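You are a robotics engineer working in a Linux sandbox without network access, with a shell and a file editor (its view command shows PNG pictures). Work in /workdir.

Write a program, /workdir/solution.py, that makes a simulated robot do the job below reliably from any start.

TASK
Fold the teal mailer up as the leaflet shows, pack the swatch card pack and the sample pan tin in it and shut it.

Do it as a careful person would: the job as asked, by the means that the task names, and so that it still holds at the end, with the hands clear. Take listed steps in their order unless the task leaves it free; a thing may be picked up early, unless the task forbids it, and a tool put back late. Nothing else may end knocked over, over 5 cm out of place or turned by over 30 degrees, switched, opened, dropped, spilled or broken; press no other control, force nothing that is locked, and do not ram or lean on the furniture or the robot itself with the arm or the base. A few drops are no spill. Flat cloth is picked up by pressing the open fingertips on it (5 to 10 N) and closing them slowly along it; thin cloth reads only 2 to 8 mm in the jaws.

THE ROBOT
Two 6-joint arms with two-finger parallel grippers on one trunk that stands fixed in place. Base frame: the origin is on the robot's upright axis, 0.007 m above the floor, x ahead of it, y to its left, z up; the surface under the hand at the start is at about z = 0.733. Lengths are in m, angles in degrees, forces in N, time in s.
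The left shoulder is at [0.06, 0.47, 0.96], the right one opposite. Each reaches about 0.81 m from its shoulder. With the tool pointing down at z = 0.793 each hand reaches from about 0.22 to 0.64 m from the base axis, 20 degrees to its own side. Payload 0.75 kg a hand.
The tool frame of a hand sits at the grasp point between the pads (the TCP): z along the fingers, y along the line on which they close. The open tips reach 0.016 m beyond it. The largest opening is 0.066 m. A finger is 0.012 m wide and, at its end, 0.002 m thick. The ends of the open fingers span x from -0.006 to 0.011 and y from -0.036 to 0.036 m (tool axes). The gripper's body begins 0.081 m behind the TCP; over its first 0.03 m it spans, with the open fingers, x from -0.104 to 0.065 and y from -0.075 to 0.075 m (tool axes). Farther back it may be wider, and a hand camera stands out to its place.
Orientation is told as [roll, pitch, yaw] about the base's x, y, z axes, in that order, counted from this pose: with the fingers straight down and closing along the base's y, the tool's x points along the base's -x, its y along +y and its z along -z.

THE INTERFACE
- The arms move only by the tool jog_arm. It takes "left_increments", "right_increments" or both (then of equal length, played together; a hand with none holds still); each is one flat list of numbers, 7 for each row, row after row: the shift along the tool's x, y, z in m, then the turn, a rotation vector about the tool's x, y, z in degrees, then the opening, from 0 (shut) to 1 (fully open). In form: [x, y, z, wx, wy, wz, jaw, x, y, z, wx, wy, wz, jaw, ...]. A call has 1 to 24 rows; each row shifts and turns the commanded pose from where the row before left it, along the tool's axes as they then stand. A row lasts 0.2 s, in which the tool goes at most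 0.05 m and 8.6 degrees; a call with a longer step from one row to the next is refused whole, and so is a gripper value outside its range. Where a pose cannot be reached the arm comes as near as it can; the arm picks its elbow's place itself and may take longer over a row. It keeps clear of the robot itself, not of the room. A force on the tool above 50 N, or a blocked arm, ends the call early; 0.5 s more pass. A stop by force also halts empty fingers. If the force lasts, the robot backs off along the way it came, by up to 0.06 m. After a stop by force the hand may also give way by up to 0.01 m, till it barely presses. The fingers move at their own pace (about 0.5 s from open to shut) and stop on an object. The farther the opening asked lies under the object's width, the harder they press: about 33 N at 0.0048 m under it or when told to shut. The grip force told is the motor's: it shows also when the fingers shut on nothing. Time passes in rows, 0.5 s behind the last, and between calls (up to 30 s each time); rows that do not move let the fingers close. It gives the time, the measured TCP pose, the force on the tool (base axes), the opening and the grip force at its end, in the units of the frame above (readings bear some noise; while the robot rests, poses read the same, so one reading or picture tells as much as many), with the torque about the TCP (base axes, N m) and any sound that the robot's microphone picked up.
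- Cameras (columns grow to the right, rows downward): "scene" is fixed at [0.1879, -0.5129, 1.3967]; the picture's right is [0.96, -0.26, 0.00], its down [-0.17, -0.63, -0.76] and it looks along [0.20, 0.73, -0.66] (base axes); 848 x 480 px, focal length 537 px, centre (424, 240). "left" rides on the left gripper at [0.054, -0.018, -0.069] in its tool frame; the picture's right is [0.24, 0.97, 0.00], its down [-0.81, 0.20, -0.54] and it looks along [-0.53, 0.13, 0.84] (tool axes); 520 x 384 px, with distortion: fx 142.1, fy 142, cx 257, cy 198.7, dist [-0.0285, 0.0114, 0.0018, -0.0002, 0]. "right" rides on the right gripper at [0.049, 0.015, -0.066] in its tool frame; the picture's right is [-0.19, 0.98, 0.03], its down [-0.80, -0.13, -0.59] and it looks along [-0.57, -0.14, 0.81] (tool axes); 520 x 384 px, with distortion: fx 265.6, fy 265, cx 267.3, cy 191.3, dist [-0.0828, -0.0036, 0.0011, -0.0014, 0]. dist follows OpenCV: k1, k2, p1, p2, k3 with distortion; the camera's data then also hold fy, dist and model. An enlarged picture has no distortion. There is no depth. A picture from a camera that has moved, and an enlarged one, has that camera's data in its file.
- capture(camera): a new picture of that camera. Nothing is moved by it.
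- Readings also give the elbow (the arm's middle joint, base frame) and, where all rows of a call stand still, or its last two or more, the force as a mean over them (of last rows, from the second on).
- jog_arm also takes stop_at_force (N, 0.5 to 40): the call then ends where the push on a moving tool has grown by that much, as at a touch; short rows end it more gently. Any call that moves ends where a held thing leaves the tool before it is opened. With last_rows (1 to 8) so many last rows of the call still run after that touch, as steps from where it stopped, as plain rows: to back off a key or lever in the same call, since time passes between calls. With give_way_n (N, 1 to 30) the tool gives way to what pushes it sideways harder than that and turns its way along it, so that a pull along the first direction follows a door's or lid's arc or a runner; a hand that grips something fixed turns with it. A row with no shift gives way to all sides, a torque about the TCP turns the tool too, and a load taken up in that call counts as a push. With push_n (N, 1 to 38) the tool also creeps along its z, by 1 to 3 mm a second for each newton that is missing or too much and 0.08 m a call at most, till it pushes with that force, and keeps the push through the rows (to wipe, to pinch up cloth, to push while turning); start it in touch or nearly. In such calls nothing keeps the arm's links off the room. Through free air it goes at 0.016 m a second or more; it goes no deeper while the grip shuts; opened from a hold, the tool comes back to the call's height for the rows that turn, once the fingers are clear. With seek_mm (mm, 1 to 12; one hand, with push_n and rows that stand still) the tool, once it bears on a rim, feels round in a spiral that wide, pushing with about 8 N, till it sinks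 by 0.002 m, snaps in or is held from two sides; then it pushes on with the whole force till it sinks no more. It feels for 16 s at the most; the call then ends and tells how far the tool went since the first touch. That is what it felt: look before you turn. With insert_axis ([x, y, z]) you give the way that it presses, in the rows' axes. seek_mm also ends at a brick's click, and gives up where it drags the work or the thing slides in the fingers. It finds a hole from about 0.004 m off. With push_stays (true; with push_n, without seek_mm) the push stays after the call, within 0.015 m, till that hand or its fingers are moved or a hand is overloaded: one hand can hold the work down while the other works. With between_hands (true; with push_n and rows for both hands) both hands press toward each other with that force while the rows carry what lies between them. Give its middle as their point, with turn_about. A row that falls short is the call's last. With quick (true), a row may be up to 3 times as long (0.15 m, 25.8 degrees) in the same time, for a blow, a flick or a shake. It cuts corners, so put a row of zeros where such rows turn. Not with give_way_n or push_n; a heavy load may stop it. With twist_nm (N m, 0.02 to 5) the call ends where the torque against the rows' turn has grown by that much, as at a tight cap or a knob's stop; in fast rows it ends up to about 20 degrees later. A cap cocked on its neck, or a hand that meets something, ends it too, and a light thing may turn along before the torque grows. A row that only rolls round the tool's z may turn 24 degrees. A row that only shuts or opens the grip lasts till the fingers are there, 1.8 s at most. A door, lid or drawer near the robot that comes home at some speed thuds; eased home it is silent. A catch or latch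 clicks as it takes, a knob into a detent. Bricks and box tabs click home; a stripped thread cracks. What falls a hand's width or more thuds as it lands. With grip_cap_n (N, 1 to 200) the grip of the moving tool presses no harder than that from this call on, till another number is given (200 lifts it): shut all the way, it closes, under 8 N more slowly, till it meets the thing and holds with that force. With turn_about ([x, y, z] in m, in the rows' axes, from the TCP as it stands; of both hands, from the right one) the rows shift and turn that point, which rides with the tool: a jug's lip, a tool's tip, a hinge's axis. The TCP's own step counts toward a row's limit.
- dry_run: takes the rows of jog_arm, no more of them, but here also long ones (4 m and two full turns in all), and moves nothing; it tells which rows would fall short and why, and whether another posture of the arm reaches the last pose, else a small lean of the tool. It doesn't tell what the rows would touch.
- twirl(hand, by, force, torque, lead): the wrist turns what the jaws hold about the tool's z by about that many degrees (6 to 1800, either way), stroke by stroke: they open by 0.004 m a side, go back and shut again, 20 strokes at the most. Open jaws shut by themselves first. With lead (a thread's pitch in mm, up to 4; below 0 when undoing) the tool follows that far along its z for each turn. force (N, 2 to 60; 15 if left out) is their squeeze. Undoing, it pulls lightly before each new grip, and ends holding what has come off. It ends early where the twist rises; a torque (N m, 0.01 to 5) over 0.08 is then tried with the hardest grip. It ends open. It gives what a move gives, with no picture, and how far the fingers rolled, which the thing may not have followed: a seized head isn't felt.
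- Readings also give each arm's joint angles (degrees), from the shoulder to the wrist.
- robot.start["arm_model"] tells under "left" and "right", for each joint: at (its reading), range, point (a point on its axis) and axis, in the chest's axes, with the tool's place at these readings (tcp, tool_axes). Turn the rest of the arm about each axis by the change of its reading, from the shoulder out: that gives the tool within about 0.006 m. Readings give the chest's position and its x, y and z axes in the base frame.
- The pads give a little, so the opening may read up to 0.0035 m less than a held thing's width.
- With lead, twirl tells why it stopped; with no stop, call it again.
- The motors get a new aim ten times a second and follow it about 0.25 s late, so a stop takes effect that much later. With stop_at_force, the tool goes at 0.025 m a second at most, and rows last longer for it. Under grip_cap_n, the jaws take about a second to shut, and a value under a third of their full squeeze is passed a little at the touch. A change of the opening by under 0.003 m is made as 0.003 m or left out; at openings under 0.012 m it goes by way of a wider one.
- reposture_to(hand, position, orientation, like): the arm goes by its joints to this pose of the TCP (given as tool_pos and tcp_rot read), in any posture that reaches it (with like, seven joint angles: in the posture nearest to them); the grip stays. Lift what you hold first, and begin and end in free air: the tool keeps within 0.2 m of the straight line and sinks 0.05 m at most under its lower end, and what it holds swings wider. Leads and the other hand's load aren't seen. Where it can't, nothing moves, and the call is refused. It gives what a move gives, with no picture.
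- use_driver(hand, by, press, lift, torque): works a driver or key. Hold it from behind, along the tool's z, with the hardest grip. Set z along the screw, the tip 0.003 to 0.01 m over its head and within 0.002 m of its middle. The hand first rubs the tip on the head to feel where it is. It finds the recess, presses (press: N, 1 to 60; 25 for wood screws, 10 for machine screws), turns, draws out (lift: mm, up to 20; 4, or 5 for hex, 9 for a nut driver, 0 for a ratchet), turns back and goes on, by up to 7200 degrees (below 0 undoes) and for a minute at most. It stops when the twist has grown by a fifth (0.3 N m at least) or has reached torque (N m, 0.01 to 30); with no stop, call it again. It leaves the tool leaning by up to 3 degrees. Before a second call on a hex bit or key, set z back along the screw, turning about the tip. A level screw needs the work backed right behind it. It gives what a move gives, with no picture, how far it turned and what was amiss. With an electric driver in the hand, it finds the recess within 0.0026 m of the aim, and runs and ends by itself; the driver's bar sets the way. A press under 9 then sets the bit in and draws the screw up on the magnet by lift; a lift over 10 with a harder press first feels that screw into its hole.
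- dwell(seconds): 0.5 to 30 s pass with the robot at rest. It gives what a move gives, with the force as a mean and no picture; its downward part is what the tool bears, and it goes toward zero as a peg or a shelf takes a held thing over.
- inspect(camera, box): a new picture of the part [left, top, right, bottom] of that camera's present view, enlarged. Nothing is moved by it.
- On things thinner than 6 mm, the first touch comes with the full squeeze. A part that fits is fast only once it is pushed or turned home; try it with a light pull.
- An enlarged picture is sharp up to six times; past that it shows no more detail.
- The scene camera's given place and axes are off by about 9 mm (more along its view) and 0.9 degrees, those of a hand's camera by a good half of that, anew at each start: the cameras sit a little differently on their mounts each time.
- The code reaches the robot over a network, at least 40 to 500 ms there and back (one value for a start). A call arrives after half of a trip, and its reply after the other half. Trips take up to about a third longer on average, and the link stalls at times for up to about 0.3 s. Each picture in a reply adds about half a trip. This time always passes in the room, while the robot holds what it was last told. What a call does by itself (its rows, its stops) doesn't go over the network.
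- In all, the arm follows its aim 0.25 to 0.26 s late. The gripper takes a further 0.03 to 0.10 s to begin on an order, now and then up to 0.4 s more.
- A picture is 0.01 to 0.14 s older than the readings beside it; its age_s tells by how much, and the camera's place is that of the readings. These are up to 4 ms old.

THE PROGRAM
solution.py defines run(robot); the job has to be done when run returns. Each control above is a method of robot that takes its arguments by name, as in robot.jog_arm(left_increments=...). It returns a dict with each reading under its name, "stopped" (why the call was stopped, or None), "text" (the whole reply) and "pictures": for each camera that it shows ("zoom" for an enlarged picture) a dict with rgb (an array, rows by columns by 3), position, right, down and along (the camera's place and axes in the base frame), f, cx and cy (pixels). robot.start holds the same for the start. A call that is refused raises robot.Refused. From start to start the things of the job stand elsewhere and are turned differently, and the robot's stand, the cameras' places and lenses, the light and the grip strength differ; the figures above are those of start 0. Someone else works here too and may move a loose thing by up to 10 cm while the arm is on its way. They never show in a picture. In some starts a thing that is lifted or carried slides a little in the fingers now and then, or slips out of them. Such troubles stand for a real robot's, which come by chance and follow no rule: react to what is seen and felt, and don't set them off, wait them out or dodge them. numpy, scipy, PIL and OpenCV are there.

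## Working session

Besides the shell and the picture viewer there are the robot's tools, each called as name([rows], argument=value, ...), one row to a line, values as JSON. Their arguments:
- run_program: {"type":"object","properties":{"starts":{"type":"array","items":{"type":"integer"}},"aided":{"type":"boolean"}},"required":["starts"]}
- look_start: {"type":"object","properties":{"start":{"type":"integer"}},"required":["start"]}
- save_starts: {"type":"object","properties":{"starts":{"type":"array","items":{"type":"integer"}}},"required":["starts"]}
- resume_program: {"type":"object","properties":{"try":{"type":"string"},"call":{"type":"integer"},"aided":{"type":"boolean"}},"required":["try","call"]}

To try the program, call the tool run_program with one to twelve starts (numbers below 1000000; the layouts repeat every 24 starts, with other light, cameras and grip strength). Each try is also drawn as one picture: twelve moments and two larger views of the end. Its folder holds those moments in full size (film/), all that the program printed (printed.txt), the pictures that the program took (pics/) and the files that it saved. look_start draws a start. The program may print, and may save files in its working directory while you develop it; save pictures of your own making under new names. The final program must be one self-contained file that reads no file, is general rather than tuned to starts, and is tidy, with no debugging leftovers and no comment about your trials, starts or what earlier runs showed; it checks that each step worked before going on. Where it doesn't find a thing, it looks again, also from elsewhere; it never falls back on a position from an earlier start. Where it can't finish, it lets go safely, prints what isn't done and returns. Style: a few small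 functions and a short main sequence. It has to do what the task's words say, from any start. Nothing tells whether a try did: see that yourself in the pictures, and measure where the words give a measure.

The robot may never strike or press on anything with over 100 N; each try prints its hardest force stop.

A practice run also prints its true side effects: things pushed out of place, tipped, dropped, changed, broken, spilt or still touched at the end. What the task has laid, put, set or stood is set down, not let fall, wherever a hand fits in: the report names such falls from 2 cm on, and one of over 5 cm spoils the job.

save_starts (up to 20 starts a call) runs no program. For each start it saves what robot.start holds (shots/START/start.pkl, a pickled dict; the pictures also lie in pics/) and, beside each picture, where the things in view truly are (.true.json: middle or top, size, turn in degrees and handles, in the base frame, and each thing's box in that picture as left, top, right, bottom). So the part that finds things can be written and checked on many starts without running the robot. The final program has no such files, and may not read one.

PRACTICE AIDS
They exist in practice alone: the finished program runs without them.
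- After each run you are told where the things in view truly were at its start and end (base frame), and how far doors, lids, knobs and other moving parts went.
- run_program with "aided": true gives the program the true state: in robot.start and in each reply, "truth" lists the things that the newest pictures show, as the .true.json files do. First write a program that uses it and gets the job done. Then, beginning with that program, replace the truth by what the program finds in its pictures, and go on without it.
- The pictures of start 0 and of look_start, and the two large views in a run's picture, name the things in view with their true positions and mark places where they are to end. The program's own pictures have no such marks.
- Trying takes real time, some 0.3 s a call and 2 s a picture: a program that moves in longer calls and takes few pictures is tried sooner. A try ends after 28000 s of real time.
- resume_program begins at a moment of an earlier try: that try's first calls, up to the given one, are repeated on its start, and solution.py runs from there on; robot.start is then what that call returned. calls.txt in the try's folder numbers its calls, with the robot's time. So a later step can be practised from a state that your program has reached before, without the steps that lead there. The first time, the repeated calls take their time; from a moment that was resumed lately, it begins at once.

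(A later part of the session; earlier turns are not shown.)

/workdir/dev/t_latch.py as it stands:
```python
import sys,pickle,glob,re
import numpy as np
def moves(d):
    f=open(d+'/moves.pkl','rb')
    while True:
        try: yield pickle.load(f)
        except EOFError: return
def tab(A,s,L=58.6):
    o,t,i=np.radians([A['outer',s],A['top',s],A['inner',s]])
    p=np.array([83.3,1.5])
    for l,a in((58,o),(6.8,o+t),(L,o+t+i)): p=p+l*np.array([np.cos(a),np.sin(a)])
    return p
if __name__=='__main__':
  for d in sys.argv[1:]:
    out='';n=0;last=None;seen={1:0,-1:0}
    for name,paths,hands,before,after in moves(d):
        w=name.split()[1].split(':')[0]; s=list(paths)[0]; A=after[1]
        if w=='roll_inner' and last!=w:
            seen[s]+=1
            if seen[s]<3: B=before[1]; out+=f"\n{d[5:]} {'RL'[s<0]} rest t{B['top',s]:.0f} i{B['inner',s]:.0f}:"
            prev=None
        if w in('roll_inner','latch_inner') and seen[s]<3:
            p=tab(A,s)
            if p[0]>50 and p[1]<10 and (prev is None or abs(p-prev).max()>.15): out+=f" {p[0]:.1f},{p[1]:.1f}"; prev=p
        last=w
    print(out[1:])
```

```bash
cd /workdir && ls runs | tail -15 && wc -l src/*.py
```

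```text
070_start5
070_start6
070_start9
071_start1
071_start12
071_start14
071_start16
071_start17
071_start20
071_start21
071_start4
071_start5
071_start6
071_start7
071_start9
  114 src/a_geom.py
  137 src/b_model.py
  278 src/c_vision.py
  275 src/d_robot.py
  143 src/e_moves.py
   63 src/f_walls.py
  125 src/g_sides.py
   68 src/h_lid.py
  114 src/i_items.py
  123 src/k_place.py
  100 src/l_holds.py
   48 src/m_main.py
 1588 total
```

```bash
cd /workdir && cat src/g_sides.py src/e_moves.py
```

```text
# ---------------------------------------------------------------- the ears and the side walls

def fold_ear(job, s, wall, angle=145):
    """Sweeps an ear of an upright wall round to an angle with a fingertip, and holds it there."""
    def at(turn, gap=0.0, out=38):
        poses = panel_poses({wall: job.angles[wall], (wall + " ear", 1): turn})
        azimuth = 4 if e < 0 else np.interp(turn, [0, 100], [0, -22])
        return tip(carry(poses[wall + " ear", 1], [80 + out, e * 84, -gap]), lean(52, azimuth, 15 * e))

    e, now = END[wall], job.angles[wall + " ear", s]
    job.travel(s, at(now, 18, 70) @ pose(-20 * Z), 0)
    job.go(s, at(now, 18))
    job.go(s, [at(turn, 2) for turn in sweep(now, angle)], step=8)
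    job.wait(25)
    job.go(s, [at(turn, 2) for turn in sweep(angle, 55)], step=8)
    job.go(s, at(55, 2) @ pose(-45 * Z))
    job.look(s, {wall: 78, (wall + " ear", s): 85})
    return job.angles[wall + " ear", s] > 76


def stand_back_wall(job, s):
    """Pushes the back wall upright from behind."""
    def at(angle, gap=0.0):
        return tip(carry(panel_poses({"back": angle})["back"], [70, 98, -gap]), lean(64, 16, 190))

    job.travel(s, at(70, 22) @ pose(-75 * Z), 0)
    job.go(s, at(70, 22))
    job.go(s, [at(75), at(92), at(70, 22)], step=5)
    job.go(s, at(70, 22) @ pose(-75 * Z))
    job.look(s, {"back": 84})
    return job.angles["back"] > 78


def astride(x, z, tilt=0, jaw=0, y=0):
    """The hand over a side wall, leaning away from the lid, with its inner fingertip at x and z."""
    return tip([x, y, z], rot((30 - 0.6 * max(tilt, 0)) * X) @ lean(tilt), jaw / 2)


def raise_side(job, s):
    """Lifts a side flap by its edge, slips the finger under it and pushes it up until its outer wall stands."""
    at = catch_edge(job, s, np.array([83.3, -27, CARD / 2]), 119.7)
    job.go(s, [at(turn, np.interp(turn, [10, 30, 60], [-1, -12, -25]), np.interp(turn, [4, 10, 30], [9, 6.5, 0]),
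                  np.interp(turn, [4, 24], [15, 47])) for turn in sweep(4, 108, 4)], step=4, turn=2.5)
    job.wait(20)
    job.go(s, [at(turn, beyond, 0, 47) for turn, beyond in ((90, -25), (70, -25), (43, -25), (38, 35))], step=8)
    job.look(s, {("outer", s): 50, ("inner", s): 20}, {("outer", s): 5, ("inner", s): 10})
    return job.angles["outer", s] > 35


def crease_top(job, s):
    """Stands a raised outer wall up and folds the strip along its top over."""
    job.travel(s, astride(190, 60, 47), 0)
    job.settle(s, astride(150, 40, 47))
    job.go(s, [astride(83.3 + 70.6 * cos(a), CARD / 2 + 70.6 * sin(a), 47) for a in sweep(40, 92)], step=4)
    job.go(s, [astride(x, z, 47) for x, z in ((76, 70), (70, 67), (68, 60), (68, 53))], step=2)
    job.wait(20)
    job.go(s, [astride(x, z, 47) for x, z in ((72, 70), (100, 72), (145, 50))], step=5)


def roll_inner(job, s):
    """Holds the outer wall up with one finger and rolls the inner wall down with the other, till its tab meets the base."""
    def rolled(angle):
        x, z = 77.5 - 46 * cos(angle) - 1.5 * sin(angle), 61.5 - 46 * sin(angle) + 1.5 * cos(angle)
        tilt = np.interp(angle, [-55, -20, 0, 50], [58, 35, 25, 0])
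        jaw = min((86 - x) / cos(tilt), OPEN)
        return astride(x, z, tilt, jaw, -tilt / 6), jaw

    first = rolled(-55)[0]
    job.follow(s, [(pose(offset) @ first, OPEN) for offset in ([62, 0, 0], [40, 0, -4], [20, 0, -1], [0, 0, 0])], step=5)
    job.follow(s, [rolled(angle) for angle in sweep(-55, 76)], step=3)
    job.go(s, [astride(79, 17)] * 3, 0, step=2)


def latch_inner(job, s):
    """Pinches a rolled wall shut at its foot and draws its tab down into the slot."""
    for _ in range(4):
        job.go(s, astride(78, 11), 24, step=2)
        job.go(s, [astride(79, 11), astride(79, 11)])
        job.go(s, [astride(80, 11)] * 4, 0)
        if job.grip(s, 0) < 10.5:
            break
    job.grip(s, 0, grip_cap_n=6)
    height = job.hand(s)[2, 3]
    for _ in range(6):
        job.shift(s, -4 * Z, step=2)
        if job.rig.clicked or job.hand(s)[2, 3] < min(height - 4, 9):
            break
    job.go(s, astride(80, 11), step=4)
    job.grip(s, 30, grip_cap_n=200)
    job.shift(s, 70 * Z)


def is_rolled(job, s):
    job.look(s, {("outer", s): 90, ("top", s): 86, ("inner", s): 93, "back": 88}, {("outer", s): 52, ("top", s): 50, ("inner", s): 62})
    return job.angles["outer", s] > 80


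def press_top(job, s):
    """Presses a rolled wall's tab right home, with the fingertips across the wall's top."""
    T = tip([78, 0, 61], rot(20 * Z) @ rot(28 * X) @ lean(0, 0, -90))
    job.travel(s, pose([40, -10, 40]) @ T, 0)
    job.settle(s, pose(9 * Z) @ T)
    job.go(s, [pose(-10 * Z) @ T] * 2, step=3)
    job.go(s, pose(25 * Z) @ T)


def roll_side(job, s):
    """Rolls a raised side flap over the ears, till its tab is heard and seen to be home."""
    job.rig.clicked = False
    crease_top(job, s)
    roll_inner(job, s)
    latch_inner(job, s)
    for presses in range(4):
        if not is_rolled(job, s):
            return False
        if presses and job.rig.clicked or presses == 3:
            break
        press_top(job, s)
    for name in ("outer", "top", "inner", "front ear", "back ear"):
        job.angles[name, s] = 90
        del job.play[name, s]
    job.play.update(front=1.5, back=1.5)
    return True


# ---------------------------------------------------------------- hand poses at the mailer

MIRROR = np.diag([-1.0, 1, 1, 1])


def lean(tilt, azimuth=0, roll=0):
    """A right hand that leans from upright toward an azimuth of the mailer; at roll 0 it closes along its lean."""
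    return rot(azimuth * Z) @ rot(tilt * Y) @ rot(roll * Z) @ tool(-Z, -X)


def tip(point, R, finger=0.0):
    """Tool pose that puts the fingertip which lies at this y of the tool on a point."""
    return pose(point, R) @ pose([-2.6, -finger, -16])


def sweep(first, last, step=8):
    return np.linspace(first, last, 2 + int(abs(last - first) / step))


ASIDE = tip([240, -10, 110], lean(10))


class Job:
    """The robot and what is known of the mailer. Poses are given for the right hand and mirrored for the left."""

    def __init__(self, rig, frame):
        self.rig, self.frame = rig, frame
        self.angles = {name: 0.0 for name in PANELS}
        self.play = {"base": 0, "lid": 4}  # by how many degrees each crease may shift unbidden
        self.items = []
        self.origin = None  # where a hand took the thing that it carries
        self.holder, self.way_out = 0, []  # the side of the hand that holds the mailer, and its way off it

    def world(self, s, poses):
        poses = np.reshape(poses, (-1, 4, 4))
        return self.frame @ (poses if s > 0 else MIRROR @ poses @ np.diag([1, -1, 1, 1]))

    def local(self, s, T):
        T = inv(self.frame) @ T
        return T if s > 0 else MIRROR @ T @ np.diag([1, -1, 1, 1])

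    def go(self, s, poses, jaw=None, **options):
        return self.rig.move({s: self.world(s, poses)}, None if jaw is None else {s: jaw}, **options)

    def follow(self, s, keys, step):
        """Goes through (pose, jaw) pairs, opening or closing the jaws along the way."""
        arm = self.rig.arms[s]
        route, path = [(arm.aim, arm.jaw)] + [(self.world(s, T)[0], jaw) for T, jaw in keys], []
        for (A, a), (B, b) in zip(route, route[1:]):
            count = 1 + int(max(norm((B - A)[:3, 3]), abs(b - a), 1.5 * norm(rotvec(A[:3, :3].T @ B[:3, :3]))) / step)
            path += [(blend(A, B, u), a + u * (b - a)) for u in np.arange(1, count + 1) / count]
        self.rig.play({s: path})

    def travel(self, s, T, jaw):
        """Goes to a pose in free air, round by the hand's own side."""
        step = inv(self.hand(s)) @ T
        if norm(step[:3, 3]) < 60 and norm(rotvec(step[:3, :3])) < 20:
            return self.go(s, T, jaw)
        self.rig.travel(s, self.world(s, T)[0], jaw, self.world(s, ASIDE)[0])

    def settle(self, s, T):
        self.rig.settle(s, self.world(s, T)[0])

    def hand(self, s):
        return self.local(s, self.rig.arms[s].now())

    def shift(self, s, *offsets, **options):
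        """Moves the hand through offsets from where it is aimed."""
        here = self.local(s, self.rig.arms[s].aim)
        return self.go(s, [pose(offset) @ here for offset in offsets], **options)

    def grip(self, s, jaw, **options):
        self.rig.move({s: [self.rig.arms[s].aim] * 3}, {s: jaw}, **options)
        return self.rig.arms[s].width

    def press(self, s, T, depth, jaw=0, above=50):
        """Comes down on a pose and presses depth mm beyond the touch. Gives how far above the pose it touched."""
        self.travel(s, pose(above * Z) @ T, jaw)
        self.settle(s, pose(7 * Z) @ T)
        return (self.local(s, self.rig.touch(s, self.world(s, T)[0], depth)) - T)[2, 3]

    def locate(self, view, outcomes=({},), unsure=False):
        """Takes the mailer's place and angles from a picture, and tells whether they fit it.

        Each of the outcomes tells how the creases that were worked on may stand now."""
        def fit(changes):
            doubts = {**self.play, **{name: 5 * self.play.get(name, 4) for name in (PANELS if unsure else changes)}}
            return fit_mailer(view, self.frame, {**self.angles, **changes}, {name: by for name, by in doubts.items() if by})

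        self.play = {**{name: 4 for changes in outcomes for name in changes}, **self.play}
        frame, angles, share = max(map(fit, outcomes), key=lambda result: result[2])
        if share > 0.72:
            self.frame, self.angles = frame, angles
        return share > 0.72

    def look_round(self, sides=(1, -1), offset=0):
        """Seeks the mailer and the things to pack all over the table. Gives the pictures."""
        views = self.rig.overview(self.frame[2, 3], sides, offset)
        guesses = place_of(self.frame) + list(product(range(-120, 121, 30), range(-120, 121, 30), range(-45, 46, 15)))
        self.frame = search_mailer(views, self.angles, guesses, self.frame[2, 3])
        self.items = find_items(views, self.frame[2, 3])
        return views

    def look(self, s, *outcomes, unsure=False):
        """Locates the mailer from above a hand's side."""
        arm, outcomes = self.rig.arms[s], outcomes or [{}]
        self.angles.update(outcomes[0])
        upmost = arm.mount[:3, :3] @ [0, -arm.lens.lens["cy"] / arm.lens.lens["f"], 1]
        for attempt, (eye, tilt) in enumerate((([190, -25, 280], 43), ([130, -35, 310], 30), ([240, -35, 260], 48))):
            if attempt:
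                self.look_round([s], 40 * attempt)
            self.travel(s, pose(eye, lean(tilt) @ rot(max(18 - atan2(upmost[0], upmost[2]), 0) * Y)) @ pose([-52, 0, 68]), OPEN)
            if self.locate(self.rig.look(s, cloud(self.frame, self.angles)), outcomes, unsure or attempt > 1):
                return
        raise Trouble("the mailer isn't seen as it should be")

    def wait(self, seconds):
        self.rig.robot.dwell(seconds=seconds)


def insist(job, step, *arguments):
    """Does a step, and again while it tells that it hasn't worked."""
    if not any(step(job, *arguments) for _ in range(3)):
        raise Trouble("the step '%s' didn't work" % step.__name__.replace("_", " "))


def catch_edge(job, s, hinge, length):
    """Presses a fingertip against the cut edge of a flat side flap and starts it off the table.

    Gives the hand's pose as a function of the flap's angle."""
    def at(turn, beyond=0.0, force=0.0, tilt=15):
        out = cos(turn) * X + sin(turn) * Z
        push = -force * (out + hinge[1] / 250 * Y)
        give = push / 1.4 + swing * (swing @ push)
        return tip(hinge + (length + beyond) * out + give, lean(tilt), -OPEN / 2)

    swing = np.cross(Z, hinge + length * X - job.local(s, pose(shoulder(s)))[:3, 3]) / 420  # the way the arm gives most
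    floor = job.press(s, at(0, 4), 2, OPEN)
    job.go(s, [pose((floor - 2) * Z) @ at(0), pose((floor - 1.5) * Z) @ at(0, -1, 9)], step=2)
    job.go(s, pose((floor + 3) * Z) @ at(0, -1, 9), step=0.3)
    return at
```

```bash
cd /workdir && python3 dev/t_latch.py runs/071_* 2>&1 | cut -c1-200 | head -70
```

```text
071_start1 R rest t58 i2: 55.7,3.8 69.5,3.5 63.5,3.8 64.0,3.6 77.0,3.2 77.0,2.0 75.8,2.1
071_start12 R rest t54 i2: 57.3,3.7 77.0,3.3 65.8,3.8 66.5,3.5 76.9,3.2 76.9,2.7 77.0,2.1 75.8,2.2
071_start12 L rest t57 i5: 56.2,3.8 77.0,3.2 75.4,3.3 76.9,3.3 77.0,3.1 77.0,2.1 75.8,2.1
071_start14 R rest t54 i2: 57.3,3.7 76.9,3.2 63.5,4.3 65.1,3.6 76.9,3.3 77.0,2.8 77.0,2.0 75.8,2.0
071_start14 L rest t58 i4: 56.8,3.8 76.9,3.3 63.7,4.2 63.5,4.2 77.0,3.2 77.0,2.4 77.0,2.0 75.8,2.0
071_start16 R rest t39 i29: 62.4,5.1 77.0,3.3 62.7,6.1 77.0,3.5 65.0,5.5
071_start16 R rest t41 i67: 64.1,5.9 77.0,3.7 63.0,6.2 62.5,6.4 77.0,3.7 77.0,3.5 66.6,5.2
071_start17 R rest t58 i2: 55.6,3.8 63.2,3.7 61.2,4.2 61.5,4.0 77.0,3.2 77.0,2.8 77.0,2.4 76.9,2.2 75.8,2.2
071_start17 L rest t13 i49: 62.0,9.3 75.7,4.9 60.8,9.0 74.8,5.1 76.9,4.5 76.9,4.3 76.7,4.3 76.9,4.2 64.5,6.9
071_start17 L rest t34 i74: 64.8,7.2 77.0,4.6 64.7,6.9 76.9,4.5 76.9,4.3 65.9,6.4
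071_start20 R rest t53 i2: 56.9,3.7 77.0,3.2 64.2,4.3 64.4,4.2 77.0,3.3 77.0,2.9 77.0,2.3 75.8,2.2
071_start20 L rest t56 i2: 56.4,3.8 77.0,3.1 75.4,3.3 77.0,3.2 77.0,2.1 75.8,2.1
071_start21 R rest t57 i2: 55.5,3.8 62.4,3.6 60.0,3.7 77.0,3.2 76.9,2.2 75.8,2.1
071_start21 L rest t37 i33: 61.5,3.7 77.0,3.2 61.4,5.8 61.2,5.9 77.0,3.2 77.0,3.0 75.4,3.3
071_start21 L rest t44 i66: 62.3,5.8 77.0,3.3 63.5,5.4 63.3,5.4 77.0,3.3 76.9,3.0 75.4,3.3
071_start4 R rest t56 i6: 56.7,3.7 77.0,3.3 64.2,3.8 77.0,3.3 77.0,2.1 75.8,2.1
071_start4 L rest t31 i37: 61.3,5.6 77.0,3.4 61.0,6.8 60.8,6.9 77.0,3.6 76.9,3.8 63.9,6.2
071_start4 L rest t38 i69: 64.8,6.0 77.0,4.1 64.4,6.1 64.0,6.2 77.1,4.0 76.9,4.1 77.0,3.9 64.5,6.1
071_start5 R rest t27 i41: 63.1,7.1 76.9,4.5 60.6,8.3 76.9,4.6 76.8,4.4 76.9,4.3 63.7,6.9
071_start5 R rest t34 i70: 63.6,7.2 76.9,4.6 65.2,6.5 64.9,6.6 77.0,4.5 76.9,4.3 76.9,4.2 65.2,6.5
071_start6 R rest t56 i2: 58.6,3.7 60.3,3.7 59.5,3.8 77.0,3.1 76.9,2.7 77.0,1.9 75.8,2.0
071_start6 L rest t10 i51: 65.2,8.2 61.3,9.8 71.2,6.1 76.7,4.8 75.9,4.6 74.9,4.6 75.2,4.6 75.6,4.5 76.4,4.4 64.9,7.0
071_start6 L rest t33 i77: 62.9,7.7 76.7,4.7 62.8,7.8 76.9,4.6 76.7,4.4 76.9,4.3
071_start7 R rest t58 i2: 56.4,3.8 64.0,3.6 63.8,3.7 77.0,3.1 77.0,2.4 77.0,2.1 75.8,2.2
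071_start7 L rest t42 i28: 56.6,3.8 61.1,3.7 59.7,4.2 71.1,3.5 77.0,3.1 77.0,2.8 77.0,2.4 75.7,2.4
071_start9 R rest t54 i2: 55.7,3.8 76.9,3.2 65.5,3.6 77.0,3.3 77.0,2.7 77.0,2.1 75.8,2.1
071_start9 L rest t58 i2: 56.0,3.8 76.9,3.2 63.1,4.3 62.7,4.3 77.0,3.2 76.9,3.0 76.9,2.0 75.8,2.1
```

```bash
cd /workdir && cat lx; cat dev/devtools.py | head -120; grep -n "" runs/071_start5/steps.txt | cut -c1-220 | tail -32
```

```text
#!/bin/bash
# lx RUN START from to
grep -v '^#' /workdir/runs/$1_start$2/log.txt | awk -v a=$3 -v b=$4 '$1>=a && $1<=b' | cut -c1-${5:-130}
import pickle, os, time, json
np.set_printoptions(precision=1,suppress=True,linewidth=200)
SHORT={'front wall':'front','back wall':'back','lid':'lid','tuck flap':'tuck'}
for _n,_s in(('right',1),('left',-1)):
    for _a,_b in(('front ear','front ear'),('back ear','back ear'),('lid wing','wing'),('outer wall','outer'),('wall top','top'),('inner wall','inner')): SHORT[_n+' '+_a]=(_b,_s)
def nm(k): return k if isinstance(k,str) else ('R' if k[1]>0 else 'L')+{'front ear':'fe','back ear':'be'}.get(k[0],k[0][:3])
class Spy:
    def __init__(s,robot):
        s._r=robot; s.start=robot.start; s.Refused=robot.Refused; s.truth={}; s.n=0; s.t=0; s.fresh=set(); s._note(robot.start)
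    def _note(s,r):
        s.t=r.get('t',s.t)
        if r.get('truth'):
            s.fresh=set()
            for t in r['truth']:
                k=t['name'].replace('teal mailer ',''); k=SHORT.get(k,k); s.truth[k]=t; s.fresh.add(k)
    def __getattr__(s,name):
        def f(**k):
            if s.n==BUDGET and not MOCK: s.n+=1; raise RuntimeError('budget')
            r=getattr(s._r,name)(**k); s.n+=1; s._note(r)
            if name=='jog_arm':
                x=[l for l in r['text'].split('\n') if not l.startswith(('left_','right_','chest','t:')) and 'allow' not in l and 'stops so far' not in l]
                if x:
                    if 'left the tool' not in x[0]: step_note('  !!',s.n,' | '.join(x).replace('approached as far as the arm can','').replace('(1 is at the shoulder)','')[:170])
            return r
        return f
    def angles(s): return ' '.join(f"{nm(k)}={t['now']:.0f}{'' if k in s.fresh else '?'}" for k,t in sorted(s.truth.items(),key=lambda a:nm(a[0])) if 'now' in t and abs(t['now'])>.5)
    def changes(s):
        old=s.__dict__.setdefault('shown',{}); out=[]
        for k,t in sorted(s.truth.items(),key=lambda a:nm(a[0])):
            if 'now' in t and abs(t['now']-old.get(k,0))>1.2: old[k]=t['now']; out.append(f"{nm(k)}={t['now']:.0f}")
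        return ' '.join(out)
    def box(s):
        t=s.truth['teal mailer']; return pose(1000*np.array(t['centre'])-1.5*Z,rot(t['yaw']*Z))
class _P(pickle.Pickler):
    def persistent_id(s,o): return o.__name__ if isinstance(o,type) and globals().get(o.__name__) is o and o.__module__==__name__ else None
class _U(pickle.Unpickler):
    def persistent_load(s,n): return globals()[n]
def dump(o,path):
    with open(path,'wb') as f: _P(f).dump(o)
def load(path): return _U(open(path,'rb')).load()
def checkpoint(name,spy,rig,**kw):
    rig.move({s:a.aim for s,a in rig.arms.items()})
    r=rig.robot; rig.robot=None
    dump((rig,spy.n,spy.truth,kw),name+'.ck'); rig.robot=r
    step_note('CK',name,spy.n,f't{spy.t:.0f}')
def restore(path,spy):
    rig,spy.n,truth,kw=load('/workdir/runs/'+path+'.ck'); rig.robot=spy; spy.truth={**truth,**spy.truth}
    if type(spy._r).__name__=='Mock': spy._r.mock(rig)
    st=spy.start; first=pickle.load(open('/workdir/shots/%s/start.pkl'%path.split('/')[0].split('start')[1],'rb')); spy.start=first
    new=Rig(spy); spy.start=st
    for a,b in((rig,new),(rig.arms[1],new.arms[1]),(rig.arms[-1],new.arms[-1])):
        for k,v in b.__dict__.items(): a.__dict__.setdefault(k,v)
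    return rig,kw
VERBOSE=False; BUDGET=1150
class Lab:
    def __init__(s,robot,ck=None):
        global TRACE
        s.spy=Spy(robot); s.state=None; s.t0=time.time()
        if ck: s.rig,kw=restore(ck,s.spy); s.__dict__.update(kw)
        else: s.rig=Rig(s.spy); s.B=survey(s.rig)
        s.aided=bool(s.spy.truth)
        if not hasattr(s,'T2W'): s.T2W=s.B@inv(s.spy.box()) if s.aided else None
        s.job=Job(s.rig,s.B); s.job.__dict__.update(s.state or {}); TRACE=s
    def true(s):
        if MOCK or not s.aided: return s.job.frame,dict(s.job.angles)
        return s.T2W@s.spy.box(),{**s.job.angles,**{k:t['now'] for k,t in s.spy.truth.items() if 'now' in t}}
    def item(s,name):
        t=s.spy.truth[name]; l,w,h=1000*np.array(t['size']); return s.T2W@pose(1000*np.array(t['centre'])-h/2*Z,rot((t['yaw']-90)*Z)),(w,l,h)
    def sync(s):
        B,A=s.true(); B[2,3]=s.job.frame[2,3]; s.job.frame=B; s.job.angles=A
    def zoom(s,p=(0,20,50),size=330):
        v=View(s.spy.start['pictures']['scene']) if 'scene' in s.spy.start.get('pictures',{}) else s.rig.look_from_scene()
        v.pose=v.told@nudge(s.rig.scene_error); P=carry(s.job.frame,[p]); uv=v.project(P)[0][0]; r=size/2*537/norm(P[0]-v.pose[:3,3])
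        s.spy.inspect(camera='scene',box=[int(x) for x in(*np.maximum(uv-[r*1.33,r],0),*np.minimum(uv+[r*1.33,r],v.size))])
    def ck(s,name): checkpoint(name,s.spy,s.rig,B=s.job.frame,T2W=s.T2W,state={k:v for k,v in s.job.__dict__.items() if k!='rig'})
    def stages(s,first=None,last=None):
        names=[f.__name__ for f in STAGES]
        for f in STAGES[names.index(first) if first else 0:names.index(last)+1 if last else None]:
            s.ck(f.__name__); f(s.job)
        s.zoom()
TRACE=None; TIP={1:(2.6,0,16),-1:(2.6,0,16)}
_play=Rig.play
def who(n=1):
    import traceback
    return [f'{f.name}:{f.lineno}' for f in traceback.extract_stack() if callable(globals().get(f.name)) and f.name[0]!='_' and f.name not in('who','insist','holding')][-n]
def _traced(rig,paths,**o):
    L=TRACE
    if L: before=L.true(); hands={h:(a.aim,a.jaw) for h,a in rig.arms.items()}
    ok=None
    try: _play(rig,paths,**o)
    except Trouble as e: ok=e
    if L:
        pickle.dump((f'{L.spy.n} {who()}',paths,hands,before,L.true()),open('moves.pkl','ab'))
        B=L.job.frame; D=inv(B)@L.true()[0]; i=lambda v:' '.join(f'{x:.0f}' for x in v); out=f'{L.spy.n}'
        w=who().split(':')[0]
        if w!=L.__dict__.get('last'): out+=' ['+w+']'; L.last=w
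        for h in paths:
            a=rig.arms[h]; f=lambda T:carry(inv(B)@T,TIP[h])
            out+=f" {'RL'[h<0]}({i(f(a.aim))}) e({i(f(a.now())-f(a.aim))}) F({i(a.force@B[:3,:3])}) w{a.width:.0f}"
        if L.aided: out+=f" box({i(D[:3,3])} y{rotvec(D[:3,:3])[2]:.0f} t{L.spy.truth['teal mailer']['tilt']}) "+L.spy.changes()
        print(re.sub(r'-0([ )])',r'0\1',out),*re.findall(r'heard: \w+',rig.reply['text']),file=open('log.txt','a'))
    if ok: raise ok
_fit=fit_mailer; FITS=[]
def fit_mailer(view,frame,angles,doubts):
    if MOCK: return frame,angles,1
    r=_fit(view,frame,angles,doubts)
    if TRACE: FITS.append((*r,frame,dict(angles),doubts))
    return r
_loc=Job.locate
def _locate(job,view,*a,**k):
    L=TRACE; FITS.clear(); ok=_loc(job,view,*a,**k)
    if FITS:
        F,A,q,frame,angles,doubts=max(FITS,key=lambda r:r[2])
        B,T=L.true(); D=place_of(inv(B)@F)
        pickle.dump(dict(n=L.spy.n,views=[(view.lens,view.pose,view.side)],prior=(frame,dict(angles)),loose=doubts,true=(B,T),hands={h:(a.now(),a.width) for h,a in L.rig.arms.items()}),open('looks.pkl','ab'))
        old=L.__dict__.setdefault('told',{}); out=[]
        for k in A:
            if abs(T[k]-old.get(k,0))>2.5 or abs(A[k]-T[k])>4 and k in doubts: out.append(f'{nm(k)}={T[k]:.0f}'+f'({A[k]-T[k]:+.0f})'*int(abs(A[k]-T[k])>2.5)); old[k]=T[k]
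        step_note(L.spy.n,who(2).split(':')[0],'RL'[view.side<0],'q'+'/'.join(f'{100*r[2]:.0f}' for r in FITS),*(['d',D.round().astype(int)] if abs(D).max()>1.5 else []),*out)
    return ok
26:418 work R q91 Rfe=89
27:428 work R q94 back=79
28:444 work R q92/87 Rout=20 Rinn=40
29:464 work R q91/78 Rout=50
30:495 roll_side R q74/91 Rtop=34(+11) Rinn=70(-14)
31:525 roll_side R q90/90 back=82 Rout=52 Rtop=34(+13) Rinn=72(-15)
32:556 roll_side R q89/90 d [-2 0 0] Rtop=34(+11) Rinn=72(-15)
33:556 free_hands the step 'roll side' didn't work @fold_sides:1550 work:1533
34:576 fold_sides round [398 7 -91] err [-1 3 0] [460 -215 0]89 [306 371 -121]83
35:579 fold_sides R q86 Rinn=72(-5)
36:582 work L q91
37:592 work R q91 Rfe=89(-4)
38:623 roll_side R q73/91 Rfe=89(-4) Rtop=34(+11) Rinn=73(-15)
39:653 roll_side R q90/90 back=84 Rfe=89(-5) Rtop=34(-8) Rinn=73(+6)
40:684 roll_side R q91/91 Rfe=89(-5) Rtop=34(+13) Rinn=73(-15)
41:684 free_hands the step 'roll side' didn't work @fold_sides:1550 work:1533
42:704 fold_sides round [397 7 -90] err [-1 3 1] [459 -215 0]88 [305 372 -121]86
43:707 fold_sides R q91 d [-2 1 0] Rfe=89(-7) Rbe=86(-6) Rtop=34(-8) Lfe=84(+7)
44:710 work L q90 d [-1 2 1] Rfe=89(-9) Rbe=86(-8) Rtop=34(-6) Rinn=73(+6)
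45:720 work R q90 Rfe=89(-10) Rbe=86(-8) Rtop=34(-6) Rinn=73(+6)
46:750 roll_side R q70/74 Rfe=89(-9) Rbe=86(-7) Rtop=34(+14) Rinn=73(-13)
47:781 roll_side R q72/91 Rfe=88(-9) Rbe=86(-7) Rtop=34(+12) Rinn=74(-13)
48:811 roll_side R q90/74 Rfe=89(-9) Rbe=86(-7) Rtop=35(+15) Rinn=74(-15)
49:811 free_hands the step 'roll side' didn't work @fold_sides:1550 work:1533
50:831 fold_sides round [395 -1 -90] err [1 3 0] [459 -215 -1]88 [306 371 -121]86
51:834 fold_sides R q90 front=85 Rtop=34(+11) Rinn=74(-15) Lfe=84(+6)
52:837 work L q91 Rfe=89(-4) Rbe=86(-4) Rtop=34(+12) Rinn=74(-12)
53:848 work R q89 Rfe=89(-4) Rbe=86(-4) Rtop=34(+11) Rinn=74(-13)
54:878 roll_side R q82/91 Rfe=89(-4) Rbe=86(-4) Rtop=35(+12) Rinn=74(-15)
55:908 roll_side R q72/90 Rfe=89(-4) Rtop=35(+12) Rinn=74(-15)
56:938 roll_side R q65/87 d [-1 2 0] Rfe=89(-4) Rtop=35(+15) Rinn=74(-12)
57:TROUBLE Trouble the step 'roll side' didn't work stages:1667 fold_sides:1550 work:1533 insist:928
```

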